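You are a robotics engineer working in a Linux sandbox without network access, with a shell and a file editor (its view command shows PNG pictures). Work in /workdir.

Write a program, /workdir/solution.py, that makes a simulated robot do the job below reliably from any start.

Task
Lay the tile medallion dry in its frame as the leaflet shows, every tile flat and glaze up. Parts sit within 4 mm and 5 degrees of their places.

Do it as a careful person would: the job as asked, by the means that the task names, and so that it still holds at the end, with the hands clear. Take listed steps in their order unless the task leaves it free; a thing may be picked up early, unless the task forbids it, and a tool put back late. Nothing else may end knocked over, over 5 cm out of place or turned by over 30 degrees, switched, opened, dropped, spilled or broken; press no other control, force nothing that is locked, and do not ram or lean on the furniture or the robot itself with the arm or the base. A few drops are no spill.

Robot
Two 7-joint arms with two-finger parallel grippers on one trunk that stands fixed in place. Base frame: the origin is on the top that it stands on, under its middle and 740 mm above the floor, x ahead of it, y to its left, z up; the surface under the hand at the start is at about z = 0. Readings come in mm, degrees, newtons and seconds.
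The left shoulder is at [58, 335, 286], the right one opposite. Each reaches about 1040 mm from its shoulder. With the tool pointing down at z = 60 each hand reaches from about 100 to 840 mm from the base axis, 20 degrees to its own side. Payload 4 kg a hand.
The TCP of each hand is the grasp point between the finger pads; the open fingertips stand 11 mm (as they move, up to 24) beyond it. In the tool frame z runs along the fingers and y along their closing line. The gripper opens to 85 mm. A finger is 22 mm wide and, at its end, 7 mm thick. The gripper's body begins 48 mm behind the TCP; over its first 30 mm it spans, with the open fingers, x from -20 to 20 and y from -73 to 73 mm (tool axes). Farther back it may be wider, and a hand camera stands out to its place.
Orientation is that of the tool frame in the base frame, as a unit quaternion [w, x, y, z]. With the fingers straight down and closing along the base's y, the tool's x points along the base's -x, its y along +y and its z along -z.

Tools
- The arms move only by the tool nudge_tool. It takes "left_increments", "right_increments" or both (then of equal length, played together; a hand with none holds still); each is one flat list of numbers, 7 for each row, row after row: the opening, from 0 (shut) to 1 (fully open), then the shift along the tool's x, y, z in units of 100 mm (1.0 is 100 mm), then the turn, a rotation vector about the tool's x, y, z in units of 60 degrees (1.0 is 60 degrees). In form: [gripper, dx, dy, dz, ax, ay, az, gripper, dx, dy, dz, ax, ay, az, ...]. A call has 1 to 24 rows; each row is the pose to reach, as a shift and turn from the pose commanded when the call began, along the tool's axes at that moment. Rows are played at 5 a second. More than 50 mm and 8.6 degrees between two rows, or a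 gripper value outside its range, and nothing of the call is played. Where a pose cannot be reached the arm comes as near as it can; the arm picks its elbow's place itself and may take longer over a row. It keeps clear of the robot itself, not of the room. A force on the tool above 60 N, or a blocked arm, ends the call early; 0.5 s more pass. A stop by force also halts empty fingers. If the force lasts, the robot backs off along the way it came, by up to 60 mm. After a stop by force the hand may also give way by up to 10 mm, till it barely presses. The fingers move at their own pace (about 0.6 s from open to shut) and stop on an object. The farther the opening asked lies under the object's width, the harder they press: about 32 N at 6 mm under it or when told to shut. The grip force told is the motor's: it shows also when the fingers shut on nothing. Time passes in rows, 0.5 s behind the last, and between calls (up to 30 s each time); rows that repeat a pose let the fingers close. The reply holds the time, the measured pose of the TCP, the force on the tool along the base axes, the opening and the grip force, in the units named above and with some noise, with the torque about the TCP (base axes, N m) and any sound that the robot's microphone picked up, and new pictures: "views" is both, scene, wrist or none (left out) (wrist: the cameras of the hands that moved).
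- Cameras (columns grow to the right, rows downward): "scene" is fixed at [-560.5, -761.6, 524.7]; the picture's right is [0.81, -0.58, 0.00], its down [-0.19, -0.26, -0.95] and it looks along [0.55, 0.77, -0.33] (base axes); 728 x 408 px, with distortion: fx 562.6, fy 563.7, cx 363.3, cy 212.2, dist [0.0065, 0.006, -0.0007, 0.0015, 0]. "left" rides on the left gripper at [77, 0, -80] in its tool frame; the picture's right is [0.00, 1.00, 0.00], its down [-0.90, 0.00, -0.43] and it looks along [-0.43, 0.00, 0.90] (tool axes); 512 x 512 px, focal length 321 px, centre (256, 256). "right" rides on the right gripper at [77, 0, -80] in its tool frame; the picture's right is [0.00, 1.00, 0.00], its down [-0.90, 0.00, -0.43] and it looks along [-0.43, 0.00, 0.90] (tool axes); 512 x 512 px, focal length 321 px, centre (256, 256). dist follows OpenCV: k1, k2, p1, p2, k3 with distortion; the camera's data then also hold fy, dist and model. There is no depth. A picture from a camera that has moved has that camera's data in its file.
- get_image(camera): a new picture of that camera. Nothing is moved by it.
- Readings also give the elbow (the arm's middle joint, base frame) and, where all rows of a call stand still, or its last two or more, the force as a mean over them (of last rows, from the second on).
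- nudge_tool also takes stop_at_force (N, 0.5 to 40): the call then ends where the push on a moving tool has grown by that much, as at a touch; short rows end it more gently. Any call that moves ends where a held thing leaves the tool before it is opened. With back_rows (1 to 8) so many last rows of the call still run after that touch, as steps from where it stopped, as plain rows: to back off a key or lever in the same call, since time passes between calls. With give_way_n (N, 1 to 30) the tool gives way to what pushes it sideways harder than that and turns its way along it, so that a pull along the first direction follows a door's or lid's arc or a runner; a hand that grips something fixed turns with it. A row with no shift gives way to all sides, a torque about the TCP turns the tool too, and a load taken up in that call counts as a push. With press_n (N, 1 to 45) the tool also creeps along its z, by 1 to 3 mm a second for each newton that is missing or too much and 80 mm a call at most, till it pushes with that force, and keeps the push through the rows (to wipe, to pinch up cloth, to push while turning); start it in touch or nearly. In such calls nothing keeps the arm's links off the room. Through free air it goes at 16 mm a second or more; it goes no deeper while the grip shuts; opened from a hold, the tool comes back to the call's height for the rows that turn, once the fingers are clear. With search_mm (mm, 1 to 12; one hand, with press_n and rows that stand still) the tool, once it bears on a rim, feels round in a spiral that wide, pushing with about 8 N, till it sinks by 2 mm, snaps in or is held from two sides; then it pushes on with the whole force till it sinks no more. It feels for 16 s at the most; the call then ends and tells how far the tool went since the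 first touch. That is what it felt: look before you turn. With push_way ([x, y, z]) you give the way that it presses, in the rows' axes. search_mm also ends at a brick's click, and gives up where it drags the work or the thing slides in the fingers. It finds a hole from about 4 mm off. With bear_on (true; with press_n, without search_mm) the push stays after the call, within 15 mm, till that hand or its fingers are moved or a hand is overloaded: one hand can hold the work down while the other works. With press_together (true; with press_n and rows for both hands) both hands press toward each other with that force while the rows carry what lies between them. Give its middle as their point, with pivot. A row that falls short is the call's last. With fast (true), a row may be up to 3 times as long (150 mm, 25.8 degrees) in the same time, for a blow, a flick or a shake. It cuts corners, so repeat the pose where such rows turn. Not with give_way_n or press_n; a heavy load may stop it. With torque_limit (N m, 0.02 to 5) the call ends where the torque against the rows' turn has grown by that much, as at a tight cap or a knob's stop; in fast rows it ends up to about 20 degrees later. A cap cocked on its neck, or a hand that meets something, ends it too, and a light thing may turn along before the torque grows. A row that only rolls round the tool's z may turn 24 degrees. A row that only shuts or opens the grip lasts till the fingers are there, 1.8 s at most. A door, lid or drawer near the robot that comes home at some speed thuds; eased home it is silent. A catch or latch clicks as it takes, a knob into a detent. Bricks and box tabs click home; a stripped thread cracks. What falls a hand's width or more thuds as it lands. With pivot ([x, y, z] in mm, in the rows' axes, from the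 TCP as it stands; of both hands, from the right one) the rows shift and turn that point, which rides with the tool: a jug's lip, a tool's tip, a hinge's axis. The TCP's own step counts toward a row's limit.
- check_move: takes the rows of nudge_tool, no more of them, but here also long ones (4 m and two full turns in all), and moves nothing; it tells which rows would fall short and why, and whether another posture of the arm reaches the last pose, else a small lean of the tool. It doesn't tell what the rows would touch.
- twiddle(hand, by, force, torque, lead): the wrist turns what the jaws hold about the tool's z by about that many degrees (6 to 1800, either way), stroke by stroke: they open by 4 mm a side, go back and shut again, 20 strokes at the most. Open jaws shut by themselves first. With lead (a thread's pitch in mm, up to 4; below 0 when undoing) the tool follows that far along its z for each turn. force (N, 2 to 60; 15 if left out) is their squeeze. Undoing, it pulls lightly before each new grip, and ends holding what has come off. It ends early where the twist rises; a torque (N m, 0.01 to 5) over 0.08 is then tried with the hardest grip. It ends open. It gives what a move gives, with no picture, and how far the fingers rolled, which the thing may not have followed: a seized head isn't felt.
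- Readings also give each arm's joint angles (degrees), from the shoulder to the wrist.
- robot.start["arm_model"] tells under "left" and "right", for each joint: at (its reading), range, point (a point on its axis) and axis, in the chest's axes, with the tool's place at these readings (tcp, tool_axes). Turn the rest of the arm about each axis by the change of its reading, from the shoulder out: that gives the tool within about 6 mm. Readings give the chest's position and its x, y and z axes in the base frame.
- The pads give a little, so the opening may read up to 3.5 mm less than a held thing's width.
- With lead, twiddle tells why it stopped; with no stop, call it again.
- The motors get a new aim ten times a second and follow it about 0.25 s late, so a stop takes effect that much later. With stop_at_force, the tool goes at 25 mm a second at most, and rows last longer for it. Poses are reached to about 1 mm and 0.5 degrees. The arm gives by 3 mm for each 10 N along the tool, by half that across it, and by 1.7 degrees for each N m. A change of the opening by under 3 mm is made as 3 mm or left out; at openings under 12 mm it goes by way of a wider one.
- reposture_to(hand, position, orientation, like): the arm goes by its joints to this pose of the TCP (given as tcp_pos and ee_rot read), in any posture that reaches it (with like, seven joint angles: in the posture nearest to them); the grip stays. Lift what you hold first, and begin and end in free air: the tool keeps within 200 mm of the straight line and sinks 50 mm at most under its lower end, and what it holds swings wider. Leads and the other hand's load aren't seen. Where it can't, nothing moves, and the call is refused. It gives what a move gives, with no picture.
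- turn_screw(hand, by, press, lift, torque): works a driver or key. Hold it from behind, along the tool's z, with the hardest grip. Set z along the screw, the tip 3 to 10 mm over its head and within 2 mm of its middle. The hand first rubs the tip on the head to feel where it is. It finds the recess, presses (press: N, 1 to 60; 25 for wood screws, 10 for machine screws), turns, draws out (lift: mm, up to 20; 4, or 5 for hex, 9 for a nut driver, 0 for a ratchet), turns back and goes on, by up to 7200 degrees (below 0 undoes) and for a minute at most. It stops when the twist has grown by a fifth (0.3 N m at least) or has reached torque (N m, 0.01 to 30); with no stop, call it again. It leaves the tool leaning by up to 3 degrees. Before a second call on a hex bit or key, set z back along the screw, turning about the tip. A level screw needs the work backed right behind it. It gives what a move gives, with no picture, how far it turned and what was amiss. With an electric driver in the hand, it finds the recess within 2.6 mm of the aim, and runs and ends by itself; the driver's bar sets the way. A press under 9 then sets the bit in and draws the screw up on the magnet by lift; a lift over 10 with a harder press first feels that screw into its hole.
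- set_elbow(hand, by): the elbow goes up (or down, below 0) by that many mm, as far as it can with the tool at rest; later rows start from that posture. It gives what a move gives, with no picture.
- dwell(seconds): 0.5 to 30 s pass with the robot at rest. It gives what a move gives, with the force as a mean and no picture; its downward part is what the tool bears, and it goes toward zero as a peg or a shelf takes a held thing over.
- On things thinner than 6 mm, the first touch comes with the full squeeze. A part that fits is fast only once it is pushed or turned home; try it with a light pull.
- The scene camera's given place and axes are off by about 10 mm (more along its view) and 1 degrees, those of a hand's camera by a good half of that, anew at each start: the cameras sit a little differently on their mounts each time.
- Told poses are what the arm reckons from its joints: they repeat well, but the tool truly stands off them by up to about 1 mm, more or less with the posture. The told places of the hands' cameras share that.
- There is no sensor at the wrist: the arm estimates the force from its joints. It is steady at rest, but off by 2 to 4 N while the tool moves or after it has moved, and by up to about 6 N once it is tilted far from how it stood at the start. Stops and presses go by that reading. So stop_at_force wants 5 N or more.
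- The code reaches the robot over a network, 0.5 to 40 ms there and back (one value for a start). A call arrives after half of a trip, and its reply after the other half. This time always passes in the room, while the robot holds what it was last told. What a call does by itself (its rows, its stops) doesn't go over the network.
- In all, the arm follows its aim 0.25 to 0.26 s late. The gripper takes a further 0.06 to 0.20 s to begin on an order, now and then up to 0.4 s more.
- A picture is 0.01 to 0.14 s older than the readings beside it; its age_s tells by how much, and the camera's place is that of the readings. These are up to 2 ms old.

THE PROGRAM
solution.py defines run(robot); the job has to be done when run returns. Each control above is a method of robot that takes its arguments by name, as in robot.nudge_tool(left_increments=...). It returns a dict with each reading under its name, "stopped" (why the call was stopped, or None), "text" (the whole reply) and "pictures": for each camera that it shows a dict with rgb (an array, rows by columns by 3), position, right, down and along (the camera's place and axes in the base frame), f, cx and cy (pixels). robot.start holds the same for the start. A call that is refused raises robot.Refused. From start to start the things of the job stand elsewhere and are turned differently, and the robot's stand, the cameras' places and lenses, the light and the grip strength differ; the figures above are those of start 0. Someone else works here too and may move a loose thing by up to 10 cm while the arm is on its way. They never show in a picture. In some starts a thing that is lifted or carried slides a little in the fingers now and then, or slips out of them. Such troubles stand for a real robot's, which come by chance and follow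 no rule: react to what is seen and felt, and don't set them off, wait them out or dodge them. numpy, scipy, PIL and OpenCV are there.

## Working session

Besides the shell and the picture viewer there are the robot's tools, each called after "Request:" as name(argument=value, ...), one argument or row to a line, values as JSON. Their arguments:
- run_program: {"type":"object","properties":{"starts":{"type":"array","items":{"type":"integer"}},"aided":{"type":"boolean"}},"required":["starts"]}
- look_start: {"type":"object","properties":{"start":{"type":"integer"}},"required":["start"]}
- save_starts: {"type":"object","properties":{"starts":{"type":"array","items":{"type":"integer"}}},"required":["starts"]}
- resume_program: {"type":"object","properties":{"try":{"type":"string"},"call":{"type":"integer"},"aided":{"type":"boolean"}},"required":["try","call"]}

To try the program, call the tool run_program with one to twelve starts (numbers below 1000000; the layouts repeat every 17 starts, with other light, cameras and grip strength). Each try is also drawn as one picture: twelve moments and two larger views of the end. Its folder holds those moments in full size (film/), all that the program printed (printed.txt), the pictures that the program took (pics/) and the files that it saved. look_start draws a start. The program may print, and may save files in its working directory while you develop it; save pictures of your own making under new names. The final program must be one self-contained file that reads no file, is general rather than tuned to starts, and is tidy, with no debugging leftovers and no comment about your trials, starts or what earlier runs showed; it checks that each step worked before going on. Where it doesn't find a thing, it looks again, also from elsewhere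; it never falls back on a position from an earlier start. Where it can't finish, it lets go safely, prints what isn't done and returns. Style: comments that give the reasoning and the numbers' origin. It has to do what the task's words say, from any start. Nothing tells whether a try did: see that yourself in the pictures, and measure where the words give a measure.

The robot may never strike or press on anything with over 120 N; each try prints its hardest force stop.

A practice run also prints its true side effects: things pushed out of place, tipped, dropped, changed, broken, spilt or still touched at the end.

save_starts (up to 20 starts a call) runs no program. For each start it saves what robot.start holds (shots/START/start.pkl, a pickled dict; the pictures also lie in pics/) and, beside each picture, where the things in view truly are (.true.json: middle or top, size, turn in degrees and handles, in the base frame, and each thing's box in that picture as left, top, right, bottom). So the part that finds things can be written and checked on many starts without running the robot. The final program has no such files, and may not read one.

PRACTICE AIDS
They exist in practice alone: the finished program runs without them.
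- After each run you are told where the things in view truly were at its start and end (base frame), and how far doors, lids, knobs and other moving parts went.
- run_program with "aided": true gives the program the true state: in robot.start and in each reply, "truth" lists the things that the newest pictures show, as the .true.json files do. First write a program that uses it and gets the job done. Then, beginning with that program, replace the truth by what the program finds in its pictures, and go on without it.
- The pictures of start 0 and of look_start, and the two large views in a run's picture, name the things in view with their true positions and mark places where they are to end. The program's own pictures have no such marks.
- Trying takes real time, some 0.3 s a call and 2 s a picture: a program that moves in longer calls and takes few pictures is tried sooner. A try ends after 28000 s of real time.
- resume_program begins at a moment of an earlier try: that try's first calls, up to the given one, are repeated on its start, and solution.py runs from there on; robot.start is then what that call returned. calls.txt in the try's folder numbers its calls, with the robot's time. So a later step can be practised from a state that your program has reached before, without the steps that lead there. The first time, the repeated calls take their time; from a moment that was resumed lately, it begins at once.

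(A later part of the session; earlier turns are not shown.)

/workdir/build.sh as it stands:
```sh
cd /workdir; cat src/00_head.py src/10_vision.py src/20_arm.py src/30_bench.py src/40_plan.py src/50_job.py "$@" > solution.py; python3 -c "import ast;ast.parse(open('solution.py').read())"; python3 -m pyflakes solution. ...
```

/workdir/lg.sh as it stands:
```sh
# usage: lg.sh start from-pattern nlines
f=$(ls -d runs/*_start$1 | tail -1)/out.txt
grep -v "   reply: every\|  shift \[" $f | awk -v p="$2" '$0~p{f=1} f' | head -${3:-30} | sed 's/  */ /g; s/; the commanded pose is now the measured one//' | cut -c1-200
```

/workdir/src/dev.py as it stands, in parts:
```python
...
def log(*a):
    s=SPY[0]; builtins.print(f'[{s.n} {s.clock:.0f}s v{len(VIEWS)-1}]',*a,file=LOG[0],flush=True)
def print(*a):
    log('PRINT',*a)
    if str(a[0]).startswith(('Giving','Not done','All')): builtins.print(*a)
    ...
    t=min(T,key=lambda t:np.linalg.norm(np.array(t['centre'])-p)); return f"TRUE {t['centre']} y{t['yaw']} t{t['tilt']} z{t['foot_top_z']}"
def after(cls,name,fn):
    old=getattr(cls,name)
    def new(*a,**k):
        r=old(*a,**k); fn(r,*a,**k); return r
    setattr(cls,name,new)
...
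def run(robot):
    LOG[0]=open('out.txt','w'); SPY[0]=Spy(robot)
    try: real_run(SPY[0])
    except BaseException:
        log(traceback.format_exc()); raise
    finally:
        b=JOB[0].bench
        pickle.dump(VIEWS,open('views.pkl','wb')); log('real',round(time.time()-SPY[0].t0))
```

Request:
run_program(
  starts=[31,32,33,38,46,37],
  aided=true,
)

```text
start 31: the program crashed; ended at 170 s after 103 calls; force stops 0; side effects: none; picture: runs/011_start31/film.png
truly, at the start (base frame, mm): blue star tile middle [369.0, -26.0, 5.0], turned -176.0 degrees; green wall tile middle [145.0, 418.0, 5.0], turned -2.0 degrees; brown pencil tile middle [309.0, 488.0, 10.0], turned 155.0 degrees; cream wall tile middle [99.0, 168.0, 5.0], turned 40.0 degrees; brown pencil tile middle [470.0, 585.0, 10.0], turned 6.0 degrees; green wall tile middle [301.0, 61.0, 5.0], turned -165.0 degrees; brown pencil tile middle [207.0, -260.0, 10.0], turned 154.0 degrees; cream wall tile middle [190.0, 590.0, 5.0], turned 11.0 degrees; brown pencil tile middle [175.0, -70.0, 10.0], turned -135.0 degrees; leaflet middle [603.0, 294.0, 133.0], turned -83.0 degrees
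truly, at the end (base frame, mm): blue star tile middle [321.0, 220.0, 23.0], turned 180.0 degrees; green wall tile middle [145.0, 418.0, 5.0], turned -2.0 degrees; brown pencil tile middle [309.0, 488.0, 10.0], turned 155.0 degrees; cream wall tile middle [99.0, 168.0, 5.0], turned 40.0 degrees; brown pencil tile middle [470.0, 585.0, 10.0], turned 6.0 degrees; green wall tile middle [361.0, 235.0, 17.0], turned -90.0 degrees; brown pencil tile middle [207.0, -260.0, 10.0], turned 154.0 degrees; cream wall tile middle [190.0, 590.0, 5.0], turned 11.0 degrees; brown pencil tile middle [175.0, -70.0, 10.0], turned -135.0 degrees; leaflet middle [603.0, 294.0, 133.0], turned -83.0 degrees
Traceback (most recent call last):
  File "solution.py", line 2062, in run
    try: real_run(SPY[0])
         ~~~~~~~~^^^^^^^^
  File "solution.py", line 1982, in run
    job.work()
    ~~~~~~~~^^
  File "solution.py", line 1960, in work
    if self.step():
       ~~~~~~~~~^^
  File "solution.py", line 1948, in step
    self.advance(slot)
    ~~~~~~~~~~~~^^^^^^
  File "solution.py", line 2035, in new
    fn(*a,**k); return old(*a,**k)
                       ~~~^^^^^^^^
  File "solution.py", line 1905, in advance
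    self.inspect(tile, plan)
    ~~~~~~~~~~~~^^^^^^^^^^^^
  File "solution.py", line 1569, in inspect
    if self.bench.find_again(view, tile):
       ~~~~~~~~~~~~~~~~~~~~~^^^^^^^^^^^^
  File "solution.py", line 2030, in new
    r=old(*a,**k); fn(r,*a,**k); return r
                   ~~^^^^^^^^^^
  File "solution.py", line 2049, in <lambda>
    after(Bench,'find_again',lambda r,b,v,t:(not r or t.vague or t.toppled or t.pose.p[2]>1) and log('  find',r,'VAGUE'*t.vague,'TOPPLED'*t.toppled,pe(t.pose),true_near(t.kind,t.pose.p)))
                                                                                                                ~~~~~~~^~~~~~~~
TypeError: can't multiply sequence by non-int of type 'numpy.bool'

start 32: the program crashed; ended at 332 s after 221 calls; force stops 0; side effects: none; picture: runs/011_start32/film.png
truly, at the start (base frame, mm): blue star tile middle [271.0, -324.0, 5.0], turned 123.0 degrees; green wall tile middle [83.0, 150.0, 5.0], turned -151.0 degrees; brown pencil tile middle [335.0, 350.0, 10.0], turned 155.0 degrees; cream wall tile middle [156.0, -31.0, 5.0], turned 176.0 degrees; green wall tile middle [268.0, -124.0, 5.0], turned -95.0 degrees; brown pencil tile middle [411.0, -173.0, 10.0], turned 8.0 degrees; cream wall tile middle [394.0, 496.0, 5.0], turned 100.0 degrees; brown pencil tile middle [200.0, -235.0, 10.0], turned 16.0 degrees; leaflet middle [660.0, 96.0, 133.0], turned -91.0 degrees
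truly, at the end (base frame, mm): blue star tile middle [312.0, 111.0, 17.0], turned 89.0 degrees; green wall tile middle [361.0, 85.0, 17.0], turned 90.0 degrees; brown pencil tile middle [335.0, 350.0, 10.0], turned 155.0 degrees; cream wall tile middle [336.0, 160.0, 17.0], turned 179.0 degrees; green wall tile middle [279.0, 37.0, 23.0], turned -96.0 degrees; brown pencil tile middle [411.0, -173.0, 10.0], turned 8.0 degrees; cream wall tile middle [394.0, 496.0, 5.0], turned 100.0 degrees; brown pencil tile middle [200.0, -235.0, 10.0], turned 16.0 degrees; leaflet middle [660.0, 96.0, 133.0], turned -91.0 degrees
Traceback (most recent call last):
  File "solution.py", line 2062, in run
    try: real_run(SPY[0])
         ~~~~~~~~^^^^^^^^
  File "solution.py", line 1982, in run
    job.work()
    ~~~~~~~~^^
  File "solution.py", line 1960, in work
    if self.step():
       ~~~~~~~~~^^
  File "solution.py", line 1948, in step
    self.advance(slot)
    ~~~~~~~~~~~~^^^^^^
  File "solution.py", line 2035, in new
    fn(*a,**k); return old(*a,**k)
                       ~~~^^^^^^^^
  File "solution.py", line 1905, in advance
    self.inspect(tile, plan)
    ~~~~~~~~~~~~^^^^^^^^^^^^
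  File "solution.py", line 1569, in inspect
    if self.bench.find_again(view, tile):
       ~~~~~~~~~~~~~~~~~~~~~^^^^^^^^^^^^
  File "solution.py", line 2030, in new
    r=old(*a,**k); fn(r,*a,**k); return r
                   ~~^^^^^^^^^^
  File "solution.py", line 2049, in <lambda>
    after(Bench,'find_again',lambda r,b,v,t:(not r or t.vague or t.toppled or t.pose.p[2]>1) and log('  find',r,'VAGUE'*t.vague,'TOPPLED'*t.toppled,pe(t.pose),true_near(t.kind,t.pose.p)))
                                                                                                                ~~~~~~~^~~~~~~~
TypeError: can't multiply sequence by non-int of type 'numpy.bool'

start 33: the program crashed; ended at 466 s after 355 calls; force stops 0; side effects: none; picture: runs/011_start33/film.png
truly, at the start (base frame, mm): blue star tile middle [370.0, -231.0, 5.0], turned 73.0 degrees; green wall tile middle [294.0, 172.0, 5.0], turned 140.0 degrees; brown pencil tile middle [314.0, 310.0, 10.0], turned -143.0 degrees; cream wall tile middle [112.0, -138.0, 5.0], turned 54.0 degrees; brown pencil tile middle [247.0, 450.0, 10.0], turned 173.0 degrees; green wall tile middle [510.0, -297.0, 5.0], turned -88.0 degrees; brown pencil tile middle [242.0, -363.0, 10.0], turned -41.0 degrees; brown pencil tile middle [239.0, -492.0, 10.0], turned 27.0 degrees; leaflet middle [602.0, 17.0, 133.0], turned -83.0 degrees
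truly, at the end (base frame, mm): blue star tile middle [310.0, -40.0, 17.0], turned -180.0 degrees; green wall tile middle [260.0, -15.0, 17.0], turned -90.0 degrees; brown pencil tile middle [392.0, -48.0, 22.0], turned -90.0 degrees; cream wall tile middle [285.0, -91.0, 17.0], turned 180.0 degrees; brown pencil tile middle [247.0, 450.0, 10.0], turned 173.0 degrees; green wall tile middle [359.0, -65.0, 17.0], turned -90.0 degrees; brown pencil tile middle [307.0, -181.0, 7.0], turned -7.0 degrees; cream wall tile middle [334.0, 11.0, 17.0], turned -180.0 degrees; brown pencil tile middle [239.0, -492.0, 10.0], turned 27.0 degrees; leaflet middle [602.0, 17.0, 133.0], turned -83.0 degrees
Traceback (most recent call last):
  File "solution.py", line 2062, in run
    try: real_run(SPY[0])
         ~~~~~~~~^^^^^^^^
  File "solution.py", line 1982, in run
    job.work()
    ~~~~~~~~^^
  File "solution.py", line 1960, in work
    if self.step():
       ~~~~~~~~~^^
  File "solution.py", line 1948, in step
    self.advance(slot)
    ~~~~~~~~~~~~^^^^^^
  File "solution.py", line 2035, in new
    fn(*a,**k); return old(*a,**k)
                       ~~~^^^^^^^^
  File "solution.py", line 1905, in advance
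    self.inspect(tile, plan)
    ~~~~~~~~~~~~^^^^^^^^^^^^
  File "solution.py", line 1569, in inspect
    if self.bench.find_again(view, tile):
       ~~~~~~~~~~~~~~~~~~~~~^^^^^^^^^^^^
  File "solution.py", line 2030, in new
    r=old(*a,**k); fn(r,*a,**k); return r
                   ~~^^^^^^^^^^
  File "solution.py", line 2049, in <lambda>
    after(Bench,'find_again',lambda r,b,v,t:(not r or t.vague or t.toppled or t.pose.p[2]>1) and log('  find',r,'VAGUE'*t.vague,'TOPPLED'*t.toppled,pe(t.pose),true_near(t.kind,t.pose.p)))
                                                                                                                ~~~~~~~^~~~~~~~
TypeError: can't multiply sequence by non-int of type 'numpy.bool'

start 38: the program crashed; ended at 154 s after 78 calls; force stops 0; side effects: none; picture: runs/011_start38/film.png
truly, at the start (base frame, mm): blue star tile middle [335.0, -302.0, 5.0], turned 166.0 degrees; green wall tile middle [248.0, 134.0, 5.0], turned -84.0 degrees; brown pencil tile middle [42.0, 214.0, 10.0], turned -37.0 degrees; cream wall tile middle [157.0, -307.0, 5.0], turned -88.0 degrees; brown pencil tile middle [297.0, 346.0, 10.0], turned 174.0 degrees; green wall tile middle [429.0, -307.0, 5.0], turned 107.0 degrees; brown pencil tile middle [333.0, -445.0, 10.0], turned 153.0 degrees; cream wall tile middle [394.0, 133.0, 5.0], turned 8.0 degrees; brown pencil tile middle [268.0, -302.0, 10.0], turned 90.0 degrees; leaflet middle [567.0, -7.0, 133.0], turned -91.0 degrees
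truly, at the end (base frame, mm): blue star tile middle [335.0, -302.0, 5.0], turned 166.0 degrees; green wall tile middle [248.0, 134.0, 5.0], turned -84.0 degrees; brown pencil tile middle [42.0, 214.0, 10.0], turned -37.0 degrees; cream wall tile middle [157.0, -307.0, 5.0], turned -88.0 degrees; brown pencil tile middle [297.0, 346.0, 10.0], turned 174.0 degrees; green wall tile middle [382.0, -237.0, 16.0], turned 98.0 degrees; brown pencil tile middle [333.0, -445.0, 10.0], turned 153.0 degrees; cream wall tile middle [394.0, 133.0, 5.0], turned 8.0 degrees; brown pencil tile middle [268.0, -302.0, 10.0], turned 90.0 degrees; leaflet middle [567.0, -7.0, 133.0], turned -91.0 degrees
Traceback (most recent call last):
  File "solution.py", line 2062, in run
    try: real_run(SPY[0])
         ~~~~~~~~^^^^^^^^
  File "solution.py", line 1982, in run
    job.work()
    ~~~~~~~~^^
  File "solution.py", line 1960, in work
    if self.step():
       ~~~~~~~~~^^
  File "solution.py", line 1948, in step
    self.advance(slot)
    ~~~~~~~~~~~~^^^^^^
  File "solution.py", line 2035, in new
    fn(*a,**k); return old(*a,**k)
                       ~~~^^^^^^^^
  File "solution.py", line 1905, in advance
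    self.inspect(tile, plan)
    ~~~~~~~~~~~~^^^^^^^^^^^^
  File "solution.py", line 1569, in inspect
    if self.bench.find_again(view, tile):
       ~~~~~~~~~~~~~~~~~~~~~^^^^^^^^^^^^
  File "solution.py", line 2030, in new
    r=old(*a,**k); fn(r,*a,**k); return r
                   ~~^^^^^^^^^^
  File "solution.py", line 2049, in <lambda>
    after(Bench,'find_again',lambda r,b,v,t:(not r or t.vague or t.toppled or t.pose.p[2]>1) and log('  find',r,'VAGUE'*t.vague,'TOPPLED'*t.toppled,pe(t.pose),true_near(t.kind,t.pose.p)))
                                                                                                                ~~~~~~~^~~~~~~~
TypeError: can't multiply sequence by non-int of type 'numpy.bool'

start 46: the program crashed; ended at 247 s after 139 calls; force stops 0; side effects: none; picture: runs/011_start46/film.png
truly, at the start (base frame, mm): blue star tile middle [399.0, -14.0, 5.0], turned -96.0 degrees; green wall tile middle [790.0, 258.0, 5.0], turned 95.0 degrees; brown pencil tile middle [533.0, -80.0, 10.0], turned -33.0 degrees; cream wall tile middle [366.0, 210.0, 5.0], turned 134.0 degrees; brown pencil tile middle [779.0, 34.0, 10.0], turned 35.0 degrees; green wall tile middle [173.0, 286.0, 5.0], turned 60.0 degrees; brown pencil tile middle [293.0, 50.0, 10.0], turned -48.0 degrees; cream wall tile middle [942.0, 188.0, 5.0], turned -141.0 degrees; brown pencil tile middle [164.0, 52.0, 10.0], turned -67.0 degrees; leaflet middle [594.0, -250.0, 133.0], turned -178.0 degrees
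truly, at the end (base frame, mm): blue star tile middle [399.0, -14.0, 5.0], turned -96.0 degrees; green wall tile middle [790.0, 258.0, 5.0], turned 95.0 degrees; brown pencil tile middle [533.0, -80.0, 10.0], turned -33.0 degrees; cream wall tile middle [366.0, 210.0, 5.0], turned 134.0 degrees; brown pencil tile middle [779.0, 34.0, 10.0], turned 35.0 degrees; green wall tile middle [492.0, 96.0, 23.0], turned 15.0 degrees; brown pencil tile middle [293.0, 50.0, 10.0], turned -48.0 degrees; cream wall tile middle [942.0, 188.0, 5.0], turned -141.0 degrees; brown pencil tile middle [164.0, 52.0, 10.0], turned -67.0 degrees; leaflet middle [594.0, -250.0, 133.0], turned -178.0 degrees
Traceback (most recent call last):
  File "solution.py", line 2062, in run
    try: real_run(SPY[0])
         ~~~~~~~~^^^^^^^^
  File "solution.py", line 1982, in run
    job.work()
    ~~~~~~~~^^
  File "solution.py", line 1960, in work
    if self.step():
       ~~~~~~~~~^^
  File "solution.py", line 1948, in step
    self.advance(slot)
    ~~~~~~~~~~~~^^^^^^
  File "solution.py", line 2035, in new
    fn(*a,**k); return old(*a,**k)
                       ~~~^^^^^^^^
  File "solution.py", line 1905, in advance
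    self.inspect(tile, plan)
    ~~~~~~~~~~~~^^^^^^^^^^^^
  File "solution.py", line 1569, in inspect
    if self.bench.find_again(view, tile):
       ~~~~~~~~~~~~~~~~~~~~~^^^^^^^^^^^^
  File "solution.py", line 2030, in new
    r=old(*a,**k); fn(r,*a,**k); return r
                   ~~^^^^^^^^^^
  File "solution.py", line 2049, in <lambda>
    after(Bench,'find_again',lambda r,b,v,t:(not r or t.vague or t.toppled or t.pose.p[2]>1) and log('  find',r,'VAGUE'*t.vague,'TOPPLED'*t.toppled,pe(t.pose),true_near(t.kind,t.pose.p)))
                                                                                                                ~~~~~~~^~~~~~~~
TypeError: can't multiply sequence by non-int of type 'numpy.bool'

start 37: the program crashed; ended at 260 s after 169 calls; force stops 0; side effects: none; picture: runs/011_start37/film.png
truly, at the start (base frame, mm): blue star tile middle [499.0, -84.0, 5.0], turned -6.0 degrees; green wall tile middle [229.0, 606.0, 5.0], turned 120.0 degrees; brown pencil tile middle [249.0, 412.0, 10.0], turned 93.0 degrees; cream wall tile middle [152.0, -19.0, 5.0], turned 179.0 degrees; brown pencil tile middle [381.0, 519.0, 10.0], turned 76.0 degrees; green wall tile middle [340.0, -121.0, 5.0], turned -33.0 degrees; brown pencil tile middle [152.0, -125.0, 10.0], turned -164.0 degrees; brown pencil tile middle [315.0, -286.0, 10.0], turned 14.0 degrees; leaflet middle [596.0, 258.0, 133.0], turned -95.0 degrees
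truly, at the end (base frame, mm): blue star tile middle [310.0, 159.0, 17.0], turned -90.0 degrees; green wall tile middle [229.0, 606.0, 5.0], turned 120.0 degrees; brown pencil tile middle [249.0, 412.0, 10.0], turned 93.0 degrees; cream wall tile middle [306.0, 199.0, 23.0], turned 180.0 degrees; brown pencil tile middle [381.0, 519.0, 10.0], turned 76.0 degrees; green wall tile middle [360.0, 134.0, 17.0], turned 90.0 degrees; brown pencil tile middle [152.0, -125.0, 10.0], turned -164.0 degrees; cream wall tile middle [154.0, 406.0, 5.0], turned 10.0 degrees; brown pencil tile middle [315.0, -286.0, 10.0], turned 14.0 degrees; leaflet middle [596.0, 258.0, 133.0], turned -95.0 degrees
Traceback (most recent call last):
  File "solution.py", line 2062, in run
    try: real_run(SPY[0])
         ~~~~~~~~^^^^^^^^
  File "solution.py", line 1982, in run
    job.work()
    ~~~~~~~~^^
  File "solution.py", line 1960, in work
    if self.step():
       ~~~~~~~~~^^
  File "solution.py", line 1948, in step
    self.advance(slot)
    ~~~~~~~~~~~~^^^^^^
  File "solution.py", line 2035, in new
    fn(*a,**k); return old(*a,**k)
                       ~~~^^^^^^^^
  File "solution.py", line 1905, in advance
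    self.inspect(tile, plan)
    ~~~~~~~~~~~~^^^^^^^^^^^^
  File "solution.py", line 1569, in inspect
    if self.bench.find_again(view, tile):
       ~~~~~~~~~~~~~~~~~~~~~^^^^^^^^^^^^
  File "solution.py", line 2030, in new
    r=old(*a,**k); fn(r,*a,**k); return r
                   ~~^^^^^^^^^^
  File "solution.py", line 2049, in <lambda>
    after(Bench,'find_again',lambda r,b,v,t:(not r or t.vague or t.toppled or t.pose.p[2]>1) and log('  find',r,'VAGUE'*t.vague,'TOPPLED'*t.toppled,pe(t.pose),true_near(t.kind,t.pose.p)))
                                                                                                                ~~~~~~~^~~~~~~~
TypeError: can't multiply sequence by non-int of type 'numpy.bool'
```

```bash
cd /workdir && python3 - <<'E'
s=open('src/dev.py').read()
s=s.replace("'VAGUE'*t.vague,'TOPPLED'*t.toppled","'VAGUE'*int(t.vague),'TOPPLED'*int(t.toppled)")
s=s.replace("r=old(*a,**k); fn(r,*a,**k); return r","r=old(*a,**k); safe(fn,r,*a,**k); return r").replace("        fn(*a,**k); return old(*a,**k)","        safe(fn,*a,**k); return old(*a,**k)")
s=s.replace("def after(cls","def safe(fn,*a,**k):\n    try: fn(*a,**k)\n    except Exception as e: log('HOOK ERROR',repr(e))\ndef after(cls")
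s=s.replace("log(traceback.format_exc()); raise","log(traceback.format_exc()); builtins.print('CRASH',traceback.format_exc()[-150:])")
open('src/dev.py','w').write(s)
E
sh build.sh src/dev.py src/drop.py; cat > lg2.sh <<'E'
# brief log: lg2.sh start [pattern] [n]
sh lg.sh $1 "${2:-survey}" 2000 | grep -v "  laid\|  load\|  feel\|set_elbow\|as far as the arm can row 1$" | sed 's/\] /]/; s/ TRUE /T/' | head -${3:-150} | cut -c1-185
E
sh lg2.sh 33 "top pencil"; sh lg2.sh 32 "star"
```

```text
2095 solution.py
[258 353s v57]===== top pencil tile
[266 367s v58]pick right cost 0.4 [ 314.3 309.9 -0.1 -143.2 0. -0. ] grip 8.0 [0. 0.] finalT[314.0, 310.0, 10.0] y-143.0 t0 z[0.0, 20.0]
[272 373s v59]feel False left [-0.1 0.9 2.9] tip -0.1 load None
[278 380s v60]load 13.3 [ -8.4 0. -10.9 -0. 0. -0. ] at [ 314.4 310.3 40.2 -143.5 0.1 0. ]T[314.0, 309.0, 50.0] y-144.0 t1 z[40.0, 60.0]
[281 385s v60]DROPPED at 195
[281 385s v60]PRINT Setback: dropped for practice.
[283 388s v60]===== top pencil tile
[287 389s v61]pick right cost 0.2 [ 363.9 138.5 -0. -122. -0. 0. ] grip 8.0 [0. 0.] finalT[382.0, 168.0, 10.0] y-122.0 t0 z[0.0, 20.0]
[290 392s v62]PRINT Setback: the pencil tile is no longer where it was seen.
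[291 394s v62]===== top pencil tile
[293 396s v63]find True VAGUE [373. 153.1 0. 58. 0. 0. ]T[382.0, 168.0, 10.0] y-122.0 t0 z[0.0, 20.0]
[299 399s v65]pick right cost 0.2 [ 382.5 168.6 -0.1 -121.9 0. 0. ] grip 8.0 [0. 0.] finalT[382.0, 168.0, 10.0] y-122.0 t0 z[0.0, 20.0]
[305 406s v66]feel True left [-0.2 -0.2 2.9] tip -0.2 load None
[310 412s v67]load 12.7 [ -7.7 0. -10.7 -0. -0. -0. ] at [ 382.1 169.1 39.8 -122.1 -0. -0.3]T[382.0, 168.0, 50.0] y-122.0 t0 z[40.0, 60.0]
[313 415s v68]load 12.7 [ -7.8 0. -10.7 -0. 0. -0. ] at [394.8 -48.3 40.3 -90.2 0.1 -0.2]T[395.0, -49.0, 51.0] y-90.0 t0 z[40.0, 61.0]
[317 419s v69]load 12.7 [ -7.7 0. -10.7 -0. 0. -0. ] at [394.6 -49. 23.9 -89.8 0. -0.3]T[395.0, -50.0, 34.0] y-90.0 t0 z[24.0, 44.0]
[319 421s v69]feel True left [ 0.3 -0.1 2.9] tip 30.5 load 19.9
[321 423s v69]feel True left [0.1 0.2 2.3] tip 22.4 load 11.8
[325 428s v70]laid top pencil tile [0.3 0.3] 0.0 [392.7 -46.8]T[392.0, -48.0, 22.0] y-90.0 t0 z[12.0, 32.0]
[331 439s v71]laid upper green tile [ 0.1 -0.3] 0.0 [360.1 -64.7]T[359.0, -65.0, 17.0] y-90.0 t0 z[12.0, 22.0]
[331 439s v71]laid star tile [ 0.2 -0. ] 0.3 [310.4 -39.8]T[310.0, -40.0, 17.0] y-180.0 t0 z[12.0, 22.0]
[331 439s v71]laid left cream tile [-1. -0.3] 0.5 [335. 11.5]T[334.0, 11.0, 17.0] y-180.0 t0 z[12.0, 22.0]
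[331 439s v71]laid lower green tile [-0.5 -0.1] 0.3 [260.3 -14.1]T[260.0, -15.0, 17.0] y-90.0 t0 z[12.0, 22.0]
[331 439s v71]laid right cream tile [ 0.7 -0.2] -0.1 [285.2 -90.3]T[285.0, -91.0, 17.0] y180.0 t0 z[12.0, 22.0]
[331 439s v71]laid top pencil tile [0.4 0.4] 0.0 [392.8 -46.9]T[392.0, -48.0, 22.0] y-90.0 t0 z[12.0, 32.0]
[331 439s v71]===== left pencil tile
[335 442s v72]pick left cost 1.3 [ 243. -362.9 -0.1 139.4 0. 0. ] grip 23.0 [0. 0.] finalT[242.0, -363.0, 10.0] y-41.0 t0 z[0.0, 20.0]
[343 450s v73]feel True left [-0.5 -0.3 3.2] tip 0.1 load None
[348 456s v74]load 12.7 [-23.2 0. -10.8 0. 0. 0. ] at [ 244.6 -364.6 39.5 139.7 -0.2 -0. ]T[243.0, -363.0, 48.0] y-40.0 t2 z[35.0, 61.0]
[351 462s v74]DROPPED at 171
[351 462s v74]PRINT Setback: dropped for practice.
[353 465s v74]===== left pencil tile
[355 466s v75]Traceback (most recent call last):
 File "solution.py", line 2062, in run
 try: real_run(SPY[0])
 ~~~~~~~~^^^^^^^^
 File "solution.py", line 1982, in run
 job.work()
 ~~~~~~~~^^
 File "solution.py", line 1960, in work
 if self.step():
 ~~~~~~~~~^^
 File "solution.py", line 1948, in step
 self.advance(slot)
 ~~~~~~~~~~~~^^^^^^
 File "solution.py", line 2035, in new
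 fn(*a,**k); return old(*a,**k)
 ~~~^^^^^^^^
 File "solution.py", line 1905, in advance
 self.inspect(tile, plan)
 ~~~~~~~~~~~~^^^^^^^^^^^^
 File "solution.py", line 1569, in inspect
 if self.bench.find_again(view, tile):
 ~~~~~~~~~~~~~~~~~~~~~^^^^^^^^^^^^
 File "solution.py", line 2030, in new
 r=old(*a,**k); fn(r,*a,**k); return r
 ~~^^^^^^^^^^
 File "solution.py", line 2049, in <lambda>
 after(Bench,'find_again',lambda r,b,v,t:(not r or t.vague or t.toppled or t.pose.p[2]>1) and log(' find',r,'VAGUE'*t.vague,'TOPPLED'*t.toppled,pe(t.pose),true_near(t.kind,t.pose.p)))
 ~~~~~~~^~~~~~~~
TypeError: can't multiply sequence by non-int of type 'numpy.bool'

[355 466s v75]real 280
[101 175s v28]===== star tile
[108 187s v29]pick left cost 1.1 [ 271.2 -324.8 -0.1 -146.9 0. -0. ] grip -8.0 [ 0. -5.] finalT[271.0, -324.0, 5.0] y123.0 t0 z[0.0, 10.0]
[114 194s v30]feel False left [-0.2 -0.3 3.4] tip 0.2 load None
[120 200s v31]load 49.1 [ 6.7 -0. -7.4 0. 5.2 0. ] at [ 271.2 -325.1 40. -147.2 0.3 -0.2]T[271.0, -324.0, 46.0] y123.0 t0 z[41.0, 51.0]
[123 206s v31]DROPPED at 198
[123 206s v31]PRINT Setback: dropped for practice.
[125 209s v31]===== star tile
[132 220s v32]pick right cost 0.8 [ 336.9 -105.4 -0.1 -163.7 0. -0. ] grip -8.0 [ 0. -5.] finalT[337.0, -106.0, 5.0] y106.0 t0 z[0.0, 10.0]
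[140 231s v33]feel True left [ 0.1 -0.2 3.5] tip 0.2 load None
[147 238s v34]load 48.8 [ 6.4 0.3 -7. 0.1 5.2 0. ] at [ 337.5 -104.8 39.7 -163.7 0.2 0.1]T[337.0, -105.0, 45.0] y106.0 t0 z[40.0, 50.0]
[151 243s v35]load 48.8 [ 6.5 0.3 -7.2 0.2 5.3 0. ] at [308.3 110.6 39.6 180. 0.3 -0.1]T[309.0, 110.0, 45.0] y90.0 t0 z[40.0, 50.0]
[153 245s v36]load 48.8 [ 6.5 0.4 -7.3 0.2 5.4 0. ] at [ 308.4 111. 26. -180. 0.4 -0.1]T[309.0, 110.0, 32.0] y90.0 t0 z[26.0, 37.0]
[155 247s v36]feel False left [0.3 0.3 2. ] tip 17.3 load 11.6
[159 252s v37]laid star tile [0.2 1.5] -0.2 [311.8 109.8]T[312.0, 110.0, 17.0] y90.0 t0 z[12.0, 22.0]
[161 254s v38]laid upper green tile [0.1 1.1] -0.3 [361.5 84.9]T[361.0, 85.0, 17.0] y90.0 t0 z[12.0, 22.0]
[161 254s v38]laid star tile [0.4 1.9] -0.2 [312.2 109.6]T[312.0, 110.0, 17.0] y90.0 t0 z[12.0, 22.0]
[161 254s v38]===== left cream tile
[166 264s v39]pick left cost 1.6 [156.3 -31.6 -0.1 176.2 0. -0. ] grip -11.0 [ 0. -5.] finalT[156.0, -31.0, 5.0] y176.0 t0 z[0.0, 10.0]
[174 272s v40]feel True left [ 0.3 -0.3 3.4] tip 0.2 load None
[180 278s v41]load 48.8 [ 9.3 -0.3 -6.5 0. 5. 0. ] at [157.1 -32.5 40.1 176.2 0.4 -0. ]T[156.0, -32.0, 45.0] y176.0 t0 z[39.0, 50.0]
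[183 282s v42]load 48.8 [ 9.7 -0.4 -6.6 0.1 5. 0. ] at [ 335.7 162.6 40.6 -179.9 0.5 -0.3]T[335.0, 163.0, 45.0] y180.0 t0 z[40.0, 51.0]
[185 284s v43]load 48.8 [ 9.7 -0.4 -6.7 0.1 5.1 0. ] at [ 337.2 161.8 24.1 -179.9 0.2 0.1]T[337.0, 162.0, 29.0] y-180.0 t0 z[24.0, 34.0]
[187 286s v43]feel False left [-0.3 0. 0.3] tip 23.2 load 18.4
[191 290s v44]laid left cream tile [1. 0.8] 0.2 [336. 159.]T[336.0, 159.0, 17.0] y-180.0 t0 z[12.0, 22.0]
[191 290s v44]===== lower green tile
[196 296s v45]pick left cost 1.6 [ 268.4 -124.5 -0. 85.5 0. -0. ] grip -11.0 [ 0. -5.] finalT[268.0, -124.0, 5.0] y-95.0 t0 z[0.0, 10.0]
[202 302s v46]feel True left [0.5 0. 3.6] tip 0.4 load None
[207 308s v47]load 48.8 [10.6 -0.3 -7.1 -0.1 5.2 -0. ] at [ 268.5 -124.7 39.3 85.5 0.3 -0.4]T[269.0, -124.0, 44.0] y-94.0 t0 z[39.0, 50.0]
[210 313s v47]DROPPED at 68
[210 313s v47]PRINT Setback: dropped for practice.
[212 316s v47]===== lower green tile
[219 330s v48]find True VAGUE [278.3 19.3 20. 85. 9.6 0. ]T[279.0, 37.0, 23.0] y-96.0 t7 z[12.0, 34.0]
[221 332s v49]Traceback (most recent call last):
 File "solution.py", line 2062, in run
 try: real_run(SPY[0])
 ~~~~~~~~^^^^^^^^
 File "solution.py", line 1982, in run
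 job.work()
 ~~~~~~~~^^
 File "solution.py", line 1960, in work
 if self.step():
 ~~~~~~~~~^^
 File "solution.py", line 1948, in step
 self.advance(slot)
 ~~~~~~~~~~~~^^^^^^
 File "solution.py", line 2035, in new
 fn(*a,**k); return old(*a,**k)
 ~~~^^^^^^^^
 File "solution.py", line 1905, in advance
 self.inspect(tile, plan)
 ~~~~~~~~~~~~^^^^^^^^^^^^
 File "solution.py", line 1569, in inspect
 if self.bench.find_again(view, tile):
 ~~~~~~~~~~~~~~~~~~~~~^^^^^^^^^^^^
 File "solution.py", line 2030, in new
 r=old(*a,**k); fn(r,*a,**k); return r
 ~~^^^^^^^^^^
 File "solution.py", line 2049, in <lambda>
 after(Bench,'find_again',lambda r,b,v,t:(not r or t.vague or t.toppled or t.pose.p[2]>1) and log(' find',r,'VAGUE'*t.vague,'TOPPLED'*t.toppled,pe(t.pose),true_near(t.kind,t.pose.p)))
 ~~~~~~~^~~~~~~~
TypeError: can't multiply sequence by non-int of type 'numpy.bool'

[221 332s v49]real 207
```

Request:
run_program(
  starts=[31,32,33,38,46,37],
  aided=true,
)

```text
start 31: the program ran to its end; ended at 986 s after 701 calls; force stops 0; side effects: none; picture: runs/012_start31/film.png
truly, at the start (base frame, mm): blue star tile middle [369.0, -26.0, 5.0], turned -176.0 degrees; green wall tile middle [145.0, 418.0, 5.0], turned -2.0 degrees; brown pencil tile middle [309.0, 488.0, 10.0], turned 155.0 degrees; cream wall tile middle [99.0, 168.0, 5.0], turned 40.0 degrees; brown pencil tile middle [470.0, 585.0, 10.0], turned 6.0 degrees; green wall tile middle [301.0, 61.0, 5.0], turned -165.0 degrees; brown pencil tile middle [207.0, -260.0, 10.0], turned 154.0 degrees; cream wall tile middle [190.0, 590.0, 5.0], turned 11.0 degrees; brown pencil tile middle [175.0, -70.0, 10.0], turned -135.0 degrees; leaflet middle [603.0, 294.0, 133.0], turned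 -83.0 degrees
truly, at the end (base frame, mm): blue star tile middle [311.0, 261.0, 17.0], turned -180.0 degrees; green wall tile middle [260.0, 285.0, 17.0], turned -90.0 degrees; brown pencil tile middle [303.0, 178.0, 22.0], turned 180.0 degrees; cream wall tile middle [334.0, 310.0, 17.0], turned 0.0 degrees; brown pencil tile middle [392.0, 252.0, 22.0], turned 90.0 degrees; green wall tile middle [360.0, 236.0, 17.0], turned -90.0 degrees; brown pencil tile middle [228.0, 268.0, 22.0], turned 90.0 degrees; cream wall tile middle [286.0, 211.0, 17.0], turned 0.0 degrees; brown pencil tile middle [318.0, 341.0, 22.0], turned 0.0 degrees
All nine tiles lie in their places.

start 32: the program ran to its end; ended at 1009 s after 735 calls; force stops 0; side effects: none; picture: runs/012_start32/film.png
truly, at the start (base frame, mm): blue star tile middle [271.0, -324.0, 5.0], turned 123.0 degrees; green wall tile middle [83.0, 150.0, 5.0], turned -151.0 degrees; brown pencil tile middle [335.0, 350.0, 10.0], turned 155.0 degrees; cream wall tile middle [156.0, -31.0, 5.0], turned 176.0 degrees; green wall tile middle [268.0, -124.0, 5.0], turned -95.0 degrees; brown pencil tile middle [411.0, -173.0, 10.0], turned 8.0 degrees; cream wall tile middle [394.0, 496.0, 5.0], turned 100.0 degrees; brown pencil tile middle [200.0, -235.0, 10.0], turned 16.0 degrees; leaflet middle [660.0, 96.0, 133.0], turned -91.0 degrees
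truly, at the end (base frame, mm): blue star tile middle [311.0, 110.0, 17.0], turned 0.0 degrees; green wall tile middle [360.0, 86.0, 17.0], turned -90.0 degrees; brown pencil tile middle [318.0, 191.0, 22.0], turned 180.0 degrees; cream wall tile middle [336.0, 160.0, 17.0], turned -180.0 degrees; brown pencil tile middle [229.0, 118.0, 22.0], turned 90.0 degrees; green wall tile middle [262.0, 135.0, 17.0], turned -90.0 degrees; brown pencil tile middle [393.0, 102.0, 22.0], turned 90.0 degrees; cream wall tile middle [286.0, 61.0, 17.0], turned 0.0 degrees; brown pencil tile middle [303.0, 28.0, 22.0], turned 0.0 degrees
All nine tiles lie in their places.

start 33: the program ran to its end; ended at 1040 s after 762 calls; force stops 0; side effects: none; picture: runs/012_start33/film.png
truly, at the start (base frame, mm): blue star tile middle [370.0, -231.0, 5.0], turned 73.0 degrees; green wall tile middle [294.0, 172.0, 5.0], turned 140.0 degrees; brown pencil tile middle [314.0, 310.0, 10.0], turned -143.0 degrees; cream wall tile middle [112.0, -138.0, 5.0], turned 54.0 degrees; brown pencil tile middle [247.0, 450.0, 10.0], turned 173.0 degrees; green wall tile middle [510.0, -297.0, 5.0], turned -88.0 degrees; brown pencil tile middle [242.0, -363.0, 10.0], turned -41.0 degrees; brown pencil tile middle [239.0, -492.0, 10.0], turned 27.0 degrees; leaflet middle [602.0, 17.0, 133.0], turned -83.0 degrees
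truly, at the end (base frame, mm): blue star tile middle [311.0, -40.0, 17.0], turned -180.0 degrees; green wall tile middle [360.0, -65.0, 17.0], turned -90.0 degrees; brown pencil tile middle [392.0, -48.0, 22.0], turned -90.0 degrees; cream wall tile middle [286.0, -91.0, 17.0], turned -180.0 degrees; brown pencil tile middle [318.0, 40.0, 22.0], turned -180.0 degrees; green wall tile middle [261.0, -16.0, 17.0], turned -90.0 degrees; brown pencil tile middle [228.0, -32.0, 22.0], turned 90.0 degrees; cream wall tile middle [335.0, 9.0, 17.0], turned -180.0 degrees; brown pencil tile middle [304.0, -123.0, 22.0], turned 180.0 degrees
All nine tiles lie in their places.

start 38: the program ran to its end; ended at 1385 s after 891 calls; force stops 0; side effects: none; picture: runs/012_start38/film.png
truly, at the start (base frame, mm): blue star tile middle [335.0, -302.0, 5.0], turned 166.0 degrees; green wall tile middle [248.0, 134.0, 5.0], turned -84.0 degrees; brown pencil tile middle [42.0, 214.0, 10.0], turned -37.0 degrees; cream wall tile middle [157.0, -307.0, 5.0], turned -88.0 degrees; brown pencil tile middle [297.0, 346.0, 10.0], turned 174.0 degrees; green wall tile middle [429.0, -307.0, 5.0], turned 107.0 degrees; brown pencil tile middle [333.0, -445.0, 10.0], turned 153.0 degrees; cream wall tile middle [394.0, 133.0, 5.0], turned 8.0 degrees; brown pencil tile middle [268.0, -302.0, 10.0], turned 90.0 degrees; leaflet middle [567.0, -7.0, 133.0], turned -91.0 degrees
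truly, at the end (base frame, mm): blue star tile middle [261.0, -91.0, 17.0], turned -90.0 degrees; green wall tile middle [211.0, -66.0, 17.0], turned -90.0 degrees; brown pencil tile middle [268.0, -9.0, 22.0], turned -180.0 degrees; cream wall tile middle [236.0, -140.0, 17.0], turned 0.0 degrees; brown pencil tile middle [254.0, -172.0, 22.0], turned 180.0 degrees; green wall tile middle [310.0, -115.0, 17.0], turned 90.0 degrees; brown pencil tile middle [178.0, -83.0, 22.0], turned 90.0 degrees; cream wall tile middle [285.0, -41.0, 17.0], turned 0.0 degrees; brown pencil tile middle [343.0, -98.0, 22.0], turned 90.0 degrees
All nine tiles lie in their places.

start 46: the program ran to its end; ended at 1055 s after 740 calls; force stops 0; side effects: none; picture: runs/012_start46/film.png
truly, at the start (base frame, mm): blue star tile middle [399.0, -14.0, 5.0], turned -96.0 degrees; green wall tile middle [790.0, 258.0, 5.0], turned 95.0 degrees; brown pencil tile middle [533.0, -80.0, 10.0], turned -33.0 degrees; cream wall tile middle [366.0, 210.0, 5.0], turned 134.0 degrees; brown pencil tile middle [779.0, 34.0, 10.0], turned 35.0 degrees; green wall tile middle [173.0, 286.0, 5.0], turned 60.0 degrees; brown pencil tile middle [293.0, 50.0, 10.0], turned -48.0 degrees; cream wall tile middle [942.0, 188.0, 5.0], turned -141.0 degrees; brown pencil tile middle [164.0, 52.0, 10.0], turned -67.0 degrees; leaflet middle [594.0, -250.0, 133.0], turned -178.0 degrees
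truly, at the end (base frame, mm): blue star tile middle [561.0, 89.0, 17.0], turned -180.0 degrees; green wall tile middle [585.0, 139.0, 17.0], turned -180.0 degrees; brown pencil tile middle [643.0, 82.0, 22.0], turned -90.0 degrees; cream wall tile middle [611.0, 65.0, 17.0], turned 90.0 degrees; brown pencil tile middle [478.0, 97.0, 22.0], turned 90.0 degrees; green wall tile middle [537.0, 40.0, 17.0], turned 0.0 degrees; brown pencil tile middle [552.0, 7.0, 22.0], turned 0.0 degrees; cream wall tile middle [511.0, 114.0, 17.0], turned 90.0 degrees; brown pencil tile middle [568.0, 171.0, 22.0], turned 0.0 degrees
All nine tiles lie in their places.

start 37: the program ran to its end; ended at 951 s after 705 calls; force stops 0; side effects: none; picture: runs/012_start37/film.png
truly, at the start (base frame, mm): blue star tile middle [499.0, -84.0, 5.0], turned -6.0 degrees; green wall tile middle [229.0, 606.0, 5.0], turned 120.0 degrees; brown pencil tile middle [249.0, 412.0, 10.0], turned 93.0 degrees; cream wall tile middle [152.0, -19.0, 5.0], turned 179.0 degrees; brown pencil tile middle [381.0, 519.0, 10.0], turned 76.0 degrees; green wall tile middle [340.0, -121.0, 5.0], turned -33.0 degrees; brown pencil tile middle [152.0, -125.0, 10.0], turned -164.0 degrees; brown pencil tile middle [315.0, -286.0, 10.0], turned 14.0 degrees; leaflet middle [596.0, 258.0, 133.0], turned -95.0 degrees
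truly, at the end (base frame, mm): blue star tile middle [310.0, 161.0, 17.0], turned -90.0 degrees; green wall tile middle [261.0, 186.0, 17.0], turned 90.0 degrees; brown pencil tile middle [318.0, 242.0, 22.0], turned 0.0 degrees; cream wall tile middle [335.0, 210.0, 17.0], turned 180.0 degrees; brown pencil tile middle [303.0, 78.0, 22.0], turned 180.0 degrees; green wall tile middle [360.0, 135.0, 17.0], turned -90.0 degrees; brown pencil tile middle [392.0, 152.0, 22.0], turned -90.0 degrees; cream wall tile middle [285.0, 112.0, 17.0], turned -180.0 degrees; brown pencil tile middle [228.0, 167.0, 22.0], turned 90.0 degrees
All nine tiles lie in their places.
```

```bash
cd /workdir && ls && cat lg2.sh lg.sh build.sh && wc -l src/* && ls runs | tail -12
```

```text
base_lib.py
build.sh
cal0.py
col.py
ex1.py
ex2.py
ex3.py
ex4.py
lg.sh
lg2.sh
lib.py
mont.py
mont2.py
old
pics
runs
shots
show.py
solution.py
src
start0
t1.py
t2.py
t3.py
t_laid.py
t_leaf.py
t_load.py
t_plan.py
t_route.py
t_survey.py
v
# brief log: lg2.sh start [pattern] [n]
sh lg.sh $1 "${2:-survey}" 2000 | grep -v "  laid\|  load\|  feel\|set_elbow\|as far as the arm can row 1$" | sed 's/\] /]/; s/ TRUE /T/' | head -${3:-150} | cut -c1-185
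# usage: lg.sh start from-pattern nlines
f=$(ls -d runs/*_start$1 | tail -1)/out.txt
grep -v "   reply: every\|  shift \[" $f | awk -v p="$2" '$0~p{f=1} f' | head -${3:-30} | sed 's/  */ /g; s/; the commanded pose is now the measured one//' | cut -c1-200
cd /workdir; cat src/00_head.py src/10_vision.py src/20_arm.py src/30_bench.py src/40_plan.py src/50_job.py "$@" > solution.py; python3 -c "import ast;ast.parse(open('solution.py').read())"; python3 -m pyflakes solution.py 2>/dev/null | head; wc -l solution.py
   218 src/00_head.py
   467 src/10_vision.py
   359 src/20_arm.py
   166 src/30_bench.py
   233 src/40_plan.py
   550 src/50_job.py
    77 src/dev.py
    25 src/drop.py
  2095 total
011_start31
011_start32
011_start33
011_start37
011_start38
011_start46
012_start31
012_start32
012_start33
012_start37
012_start38
012_start46
```

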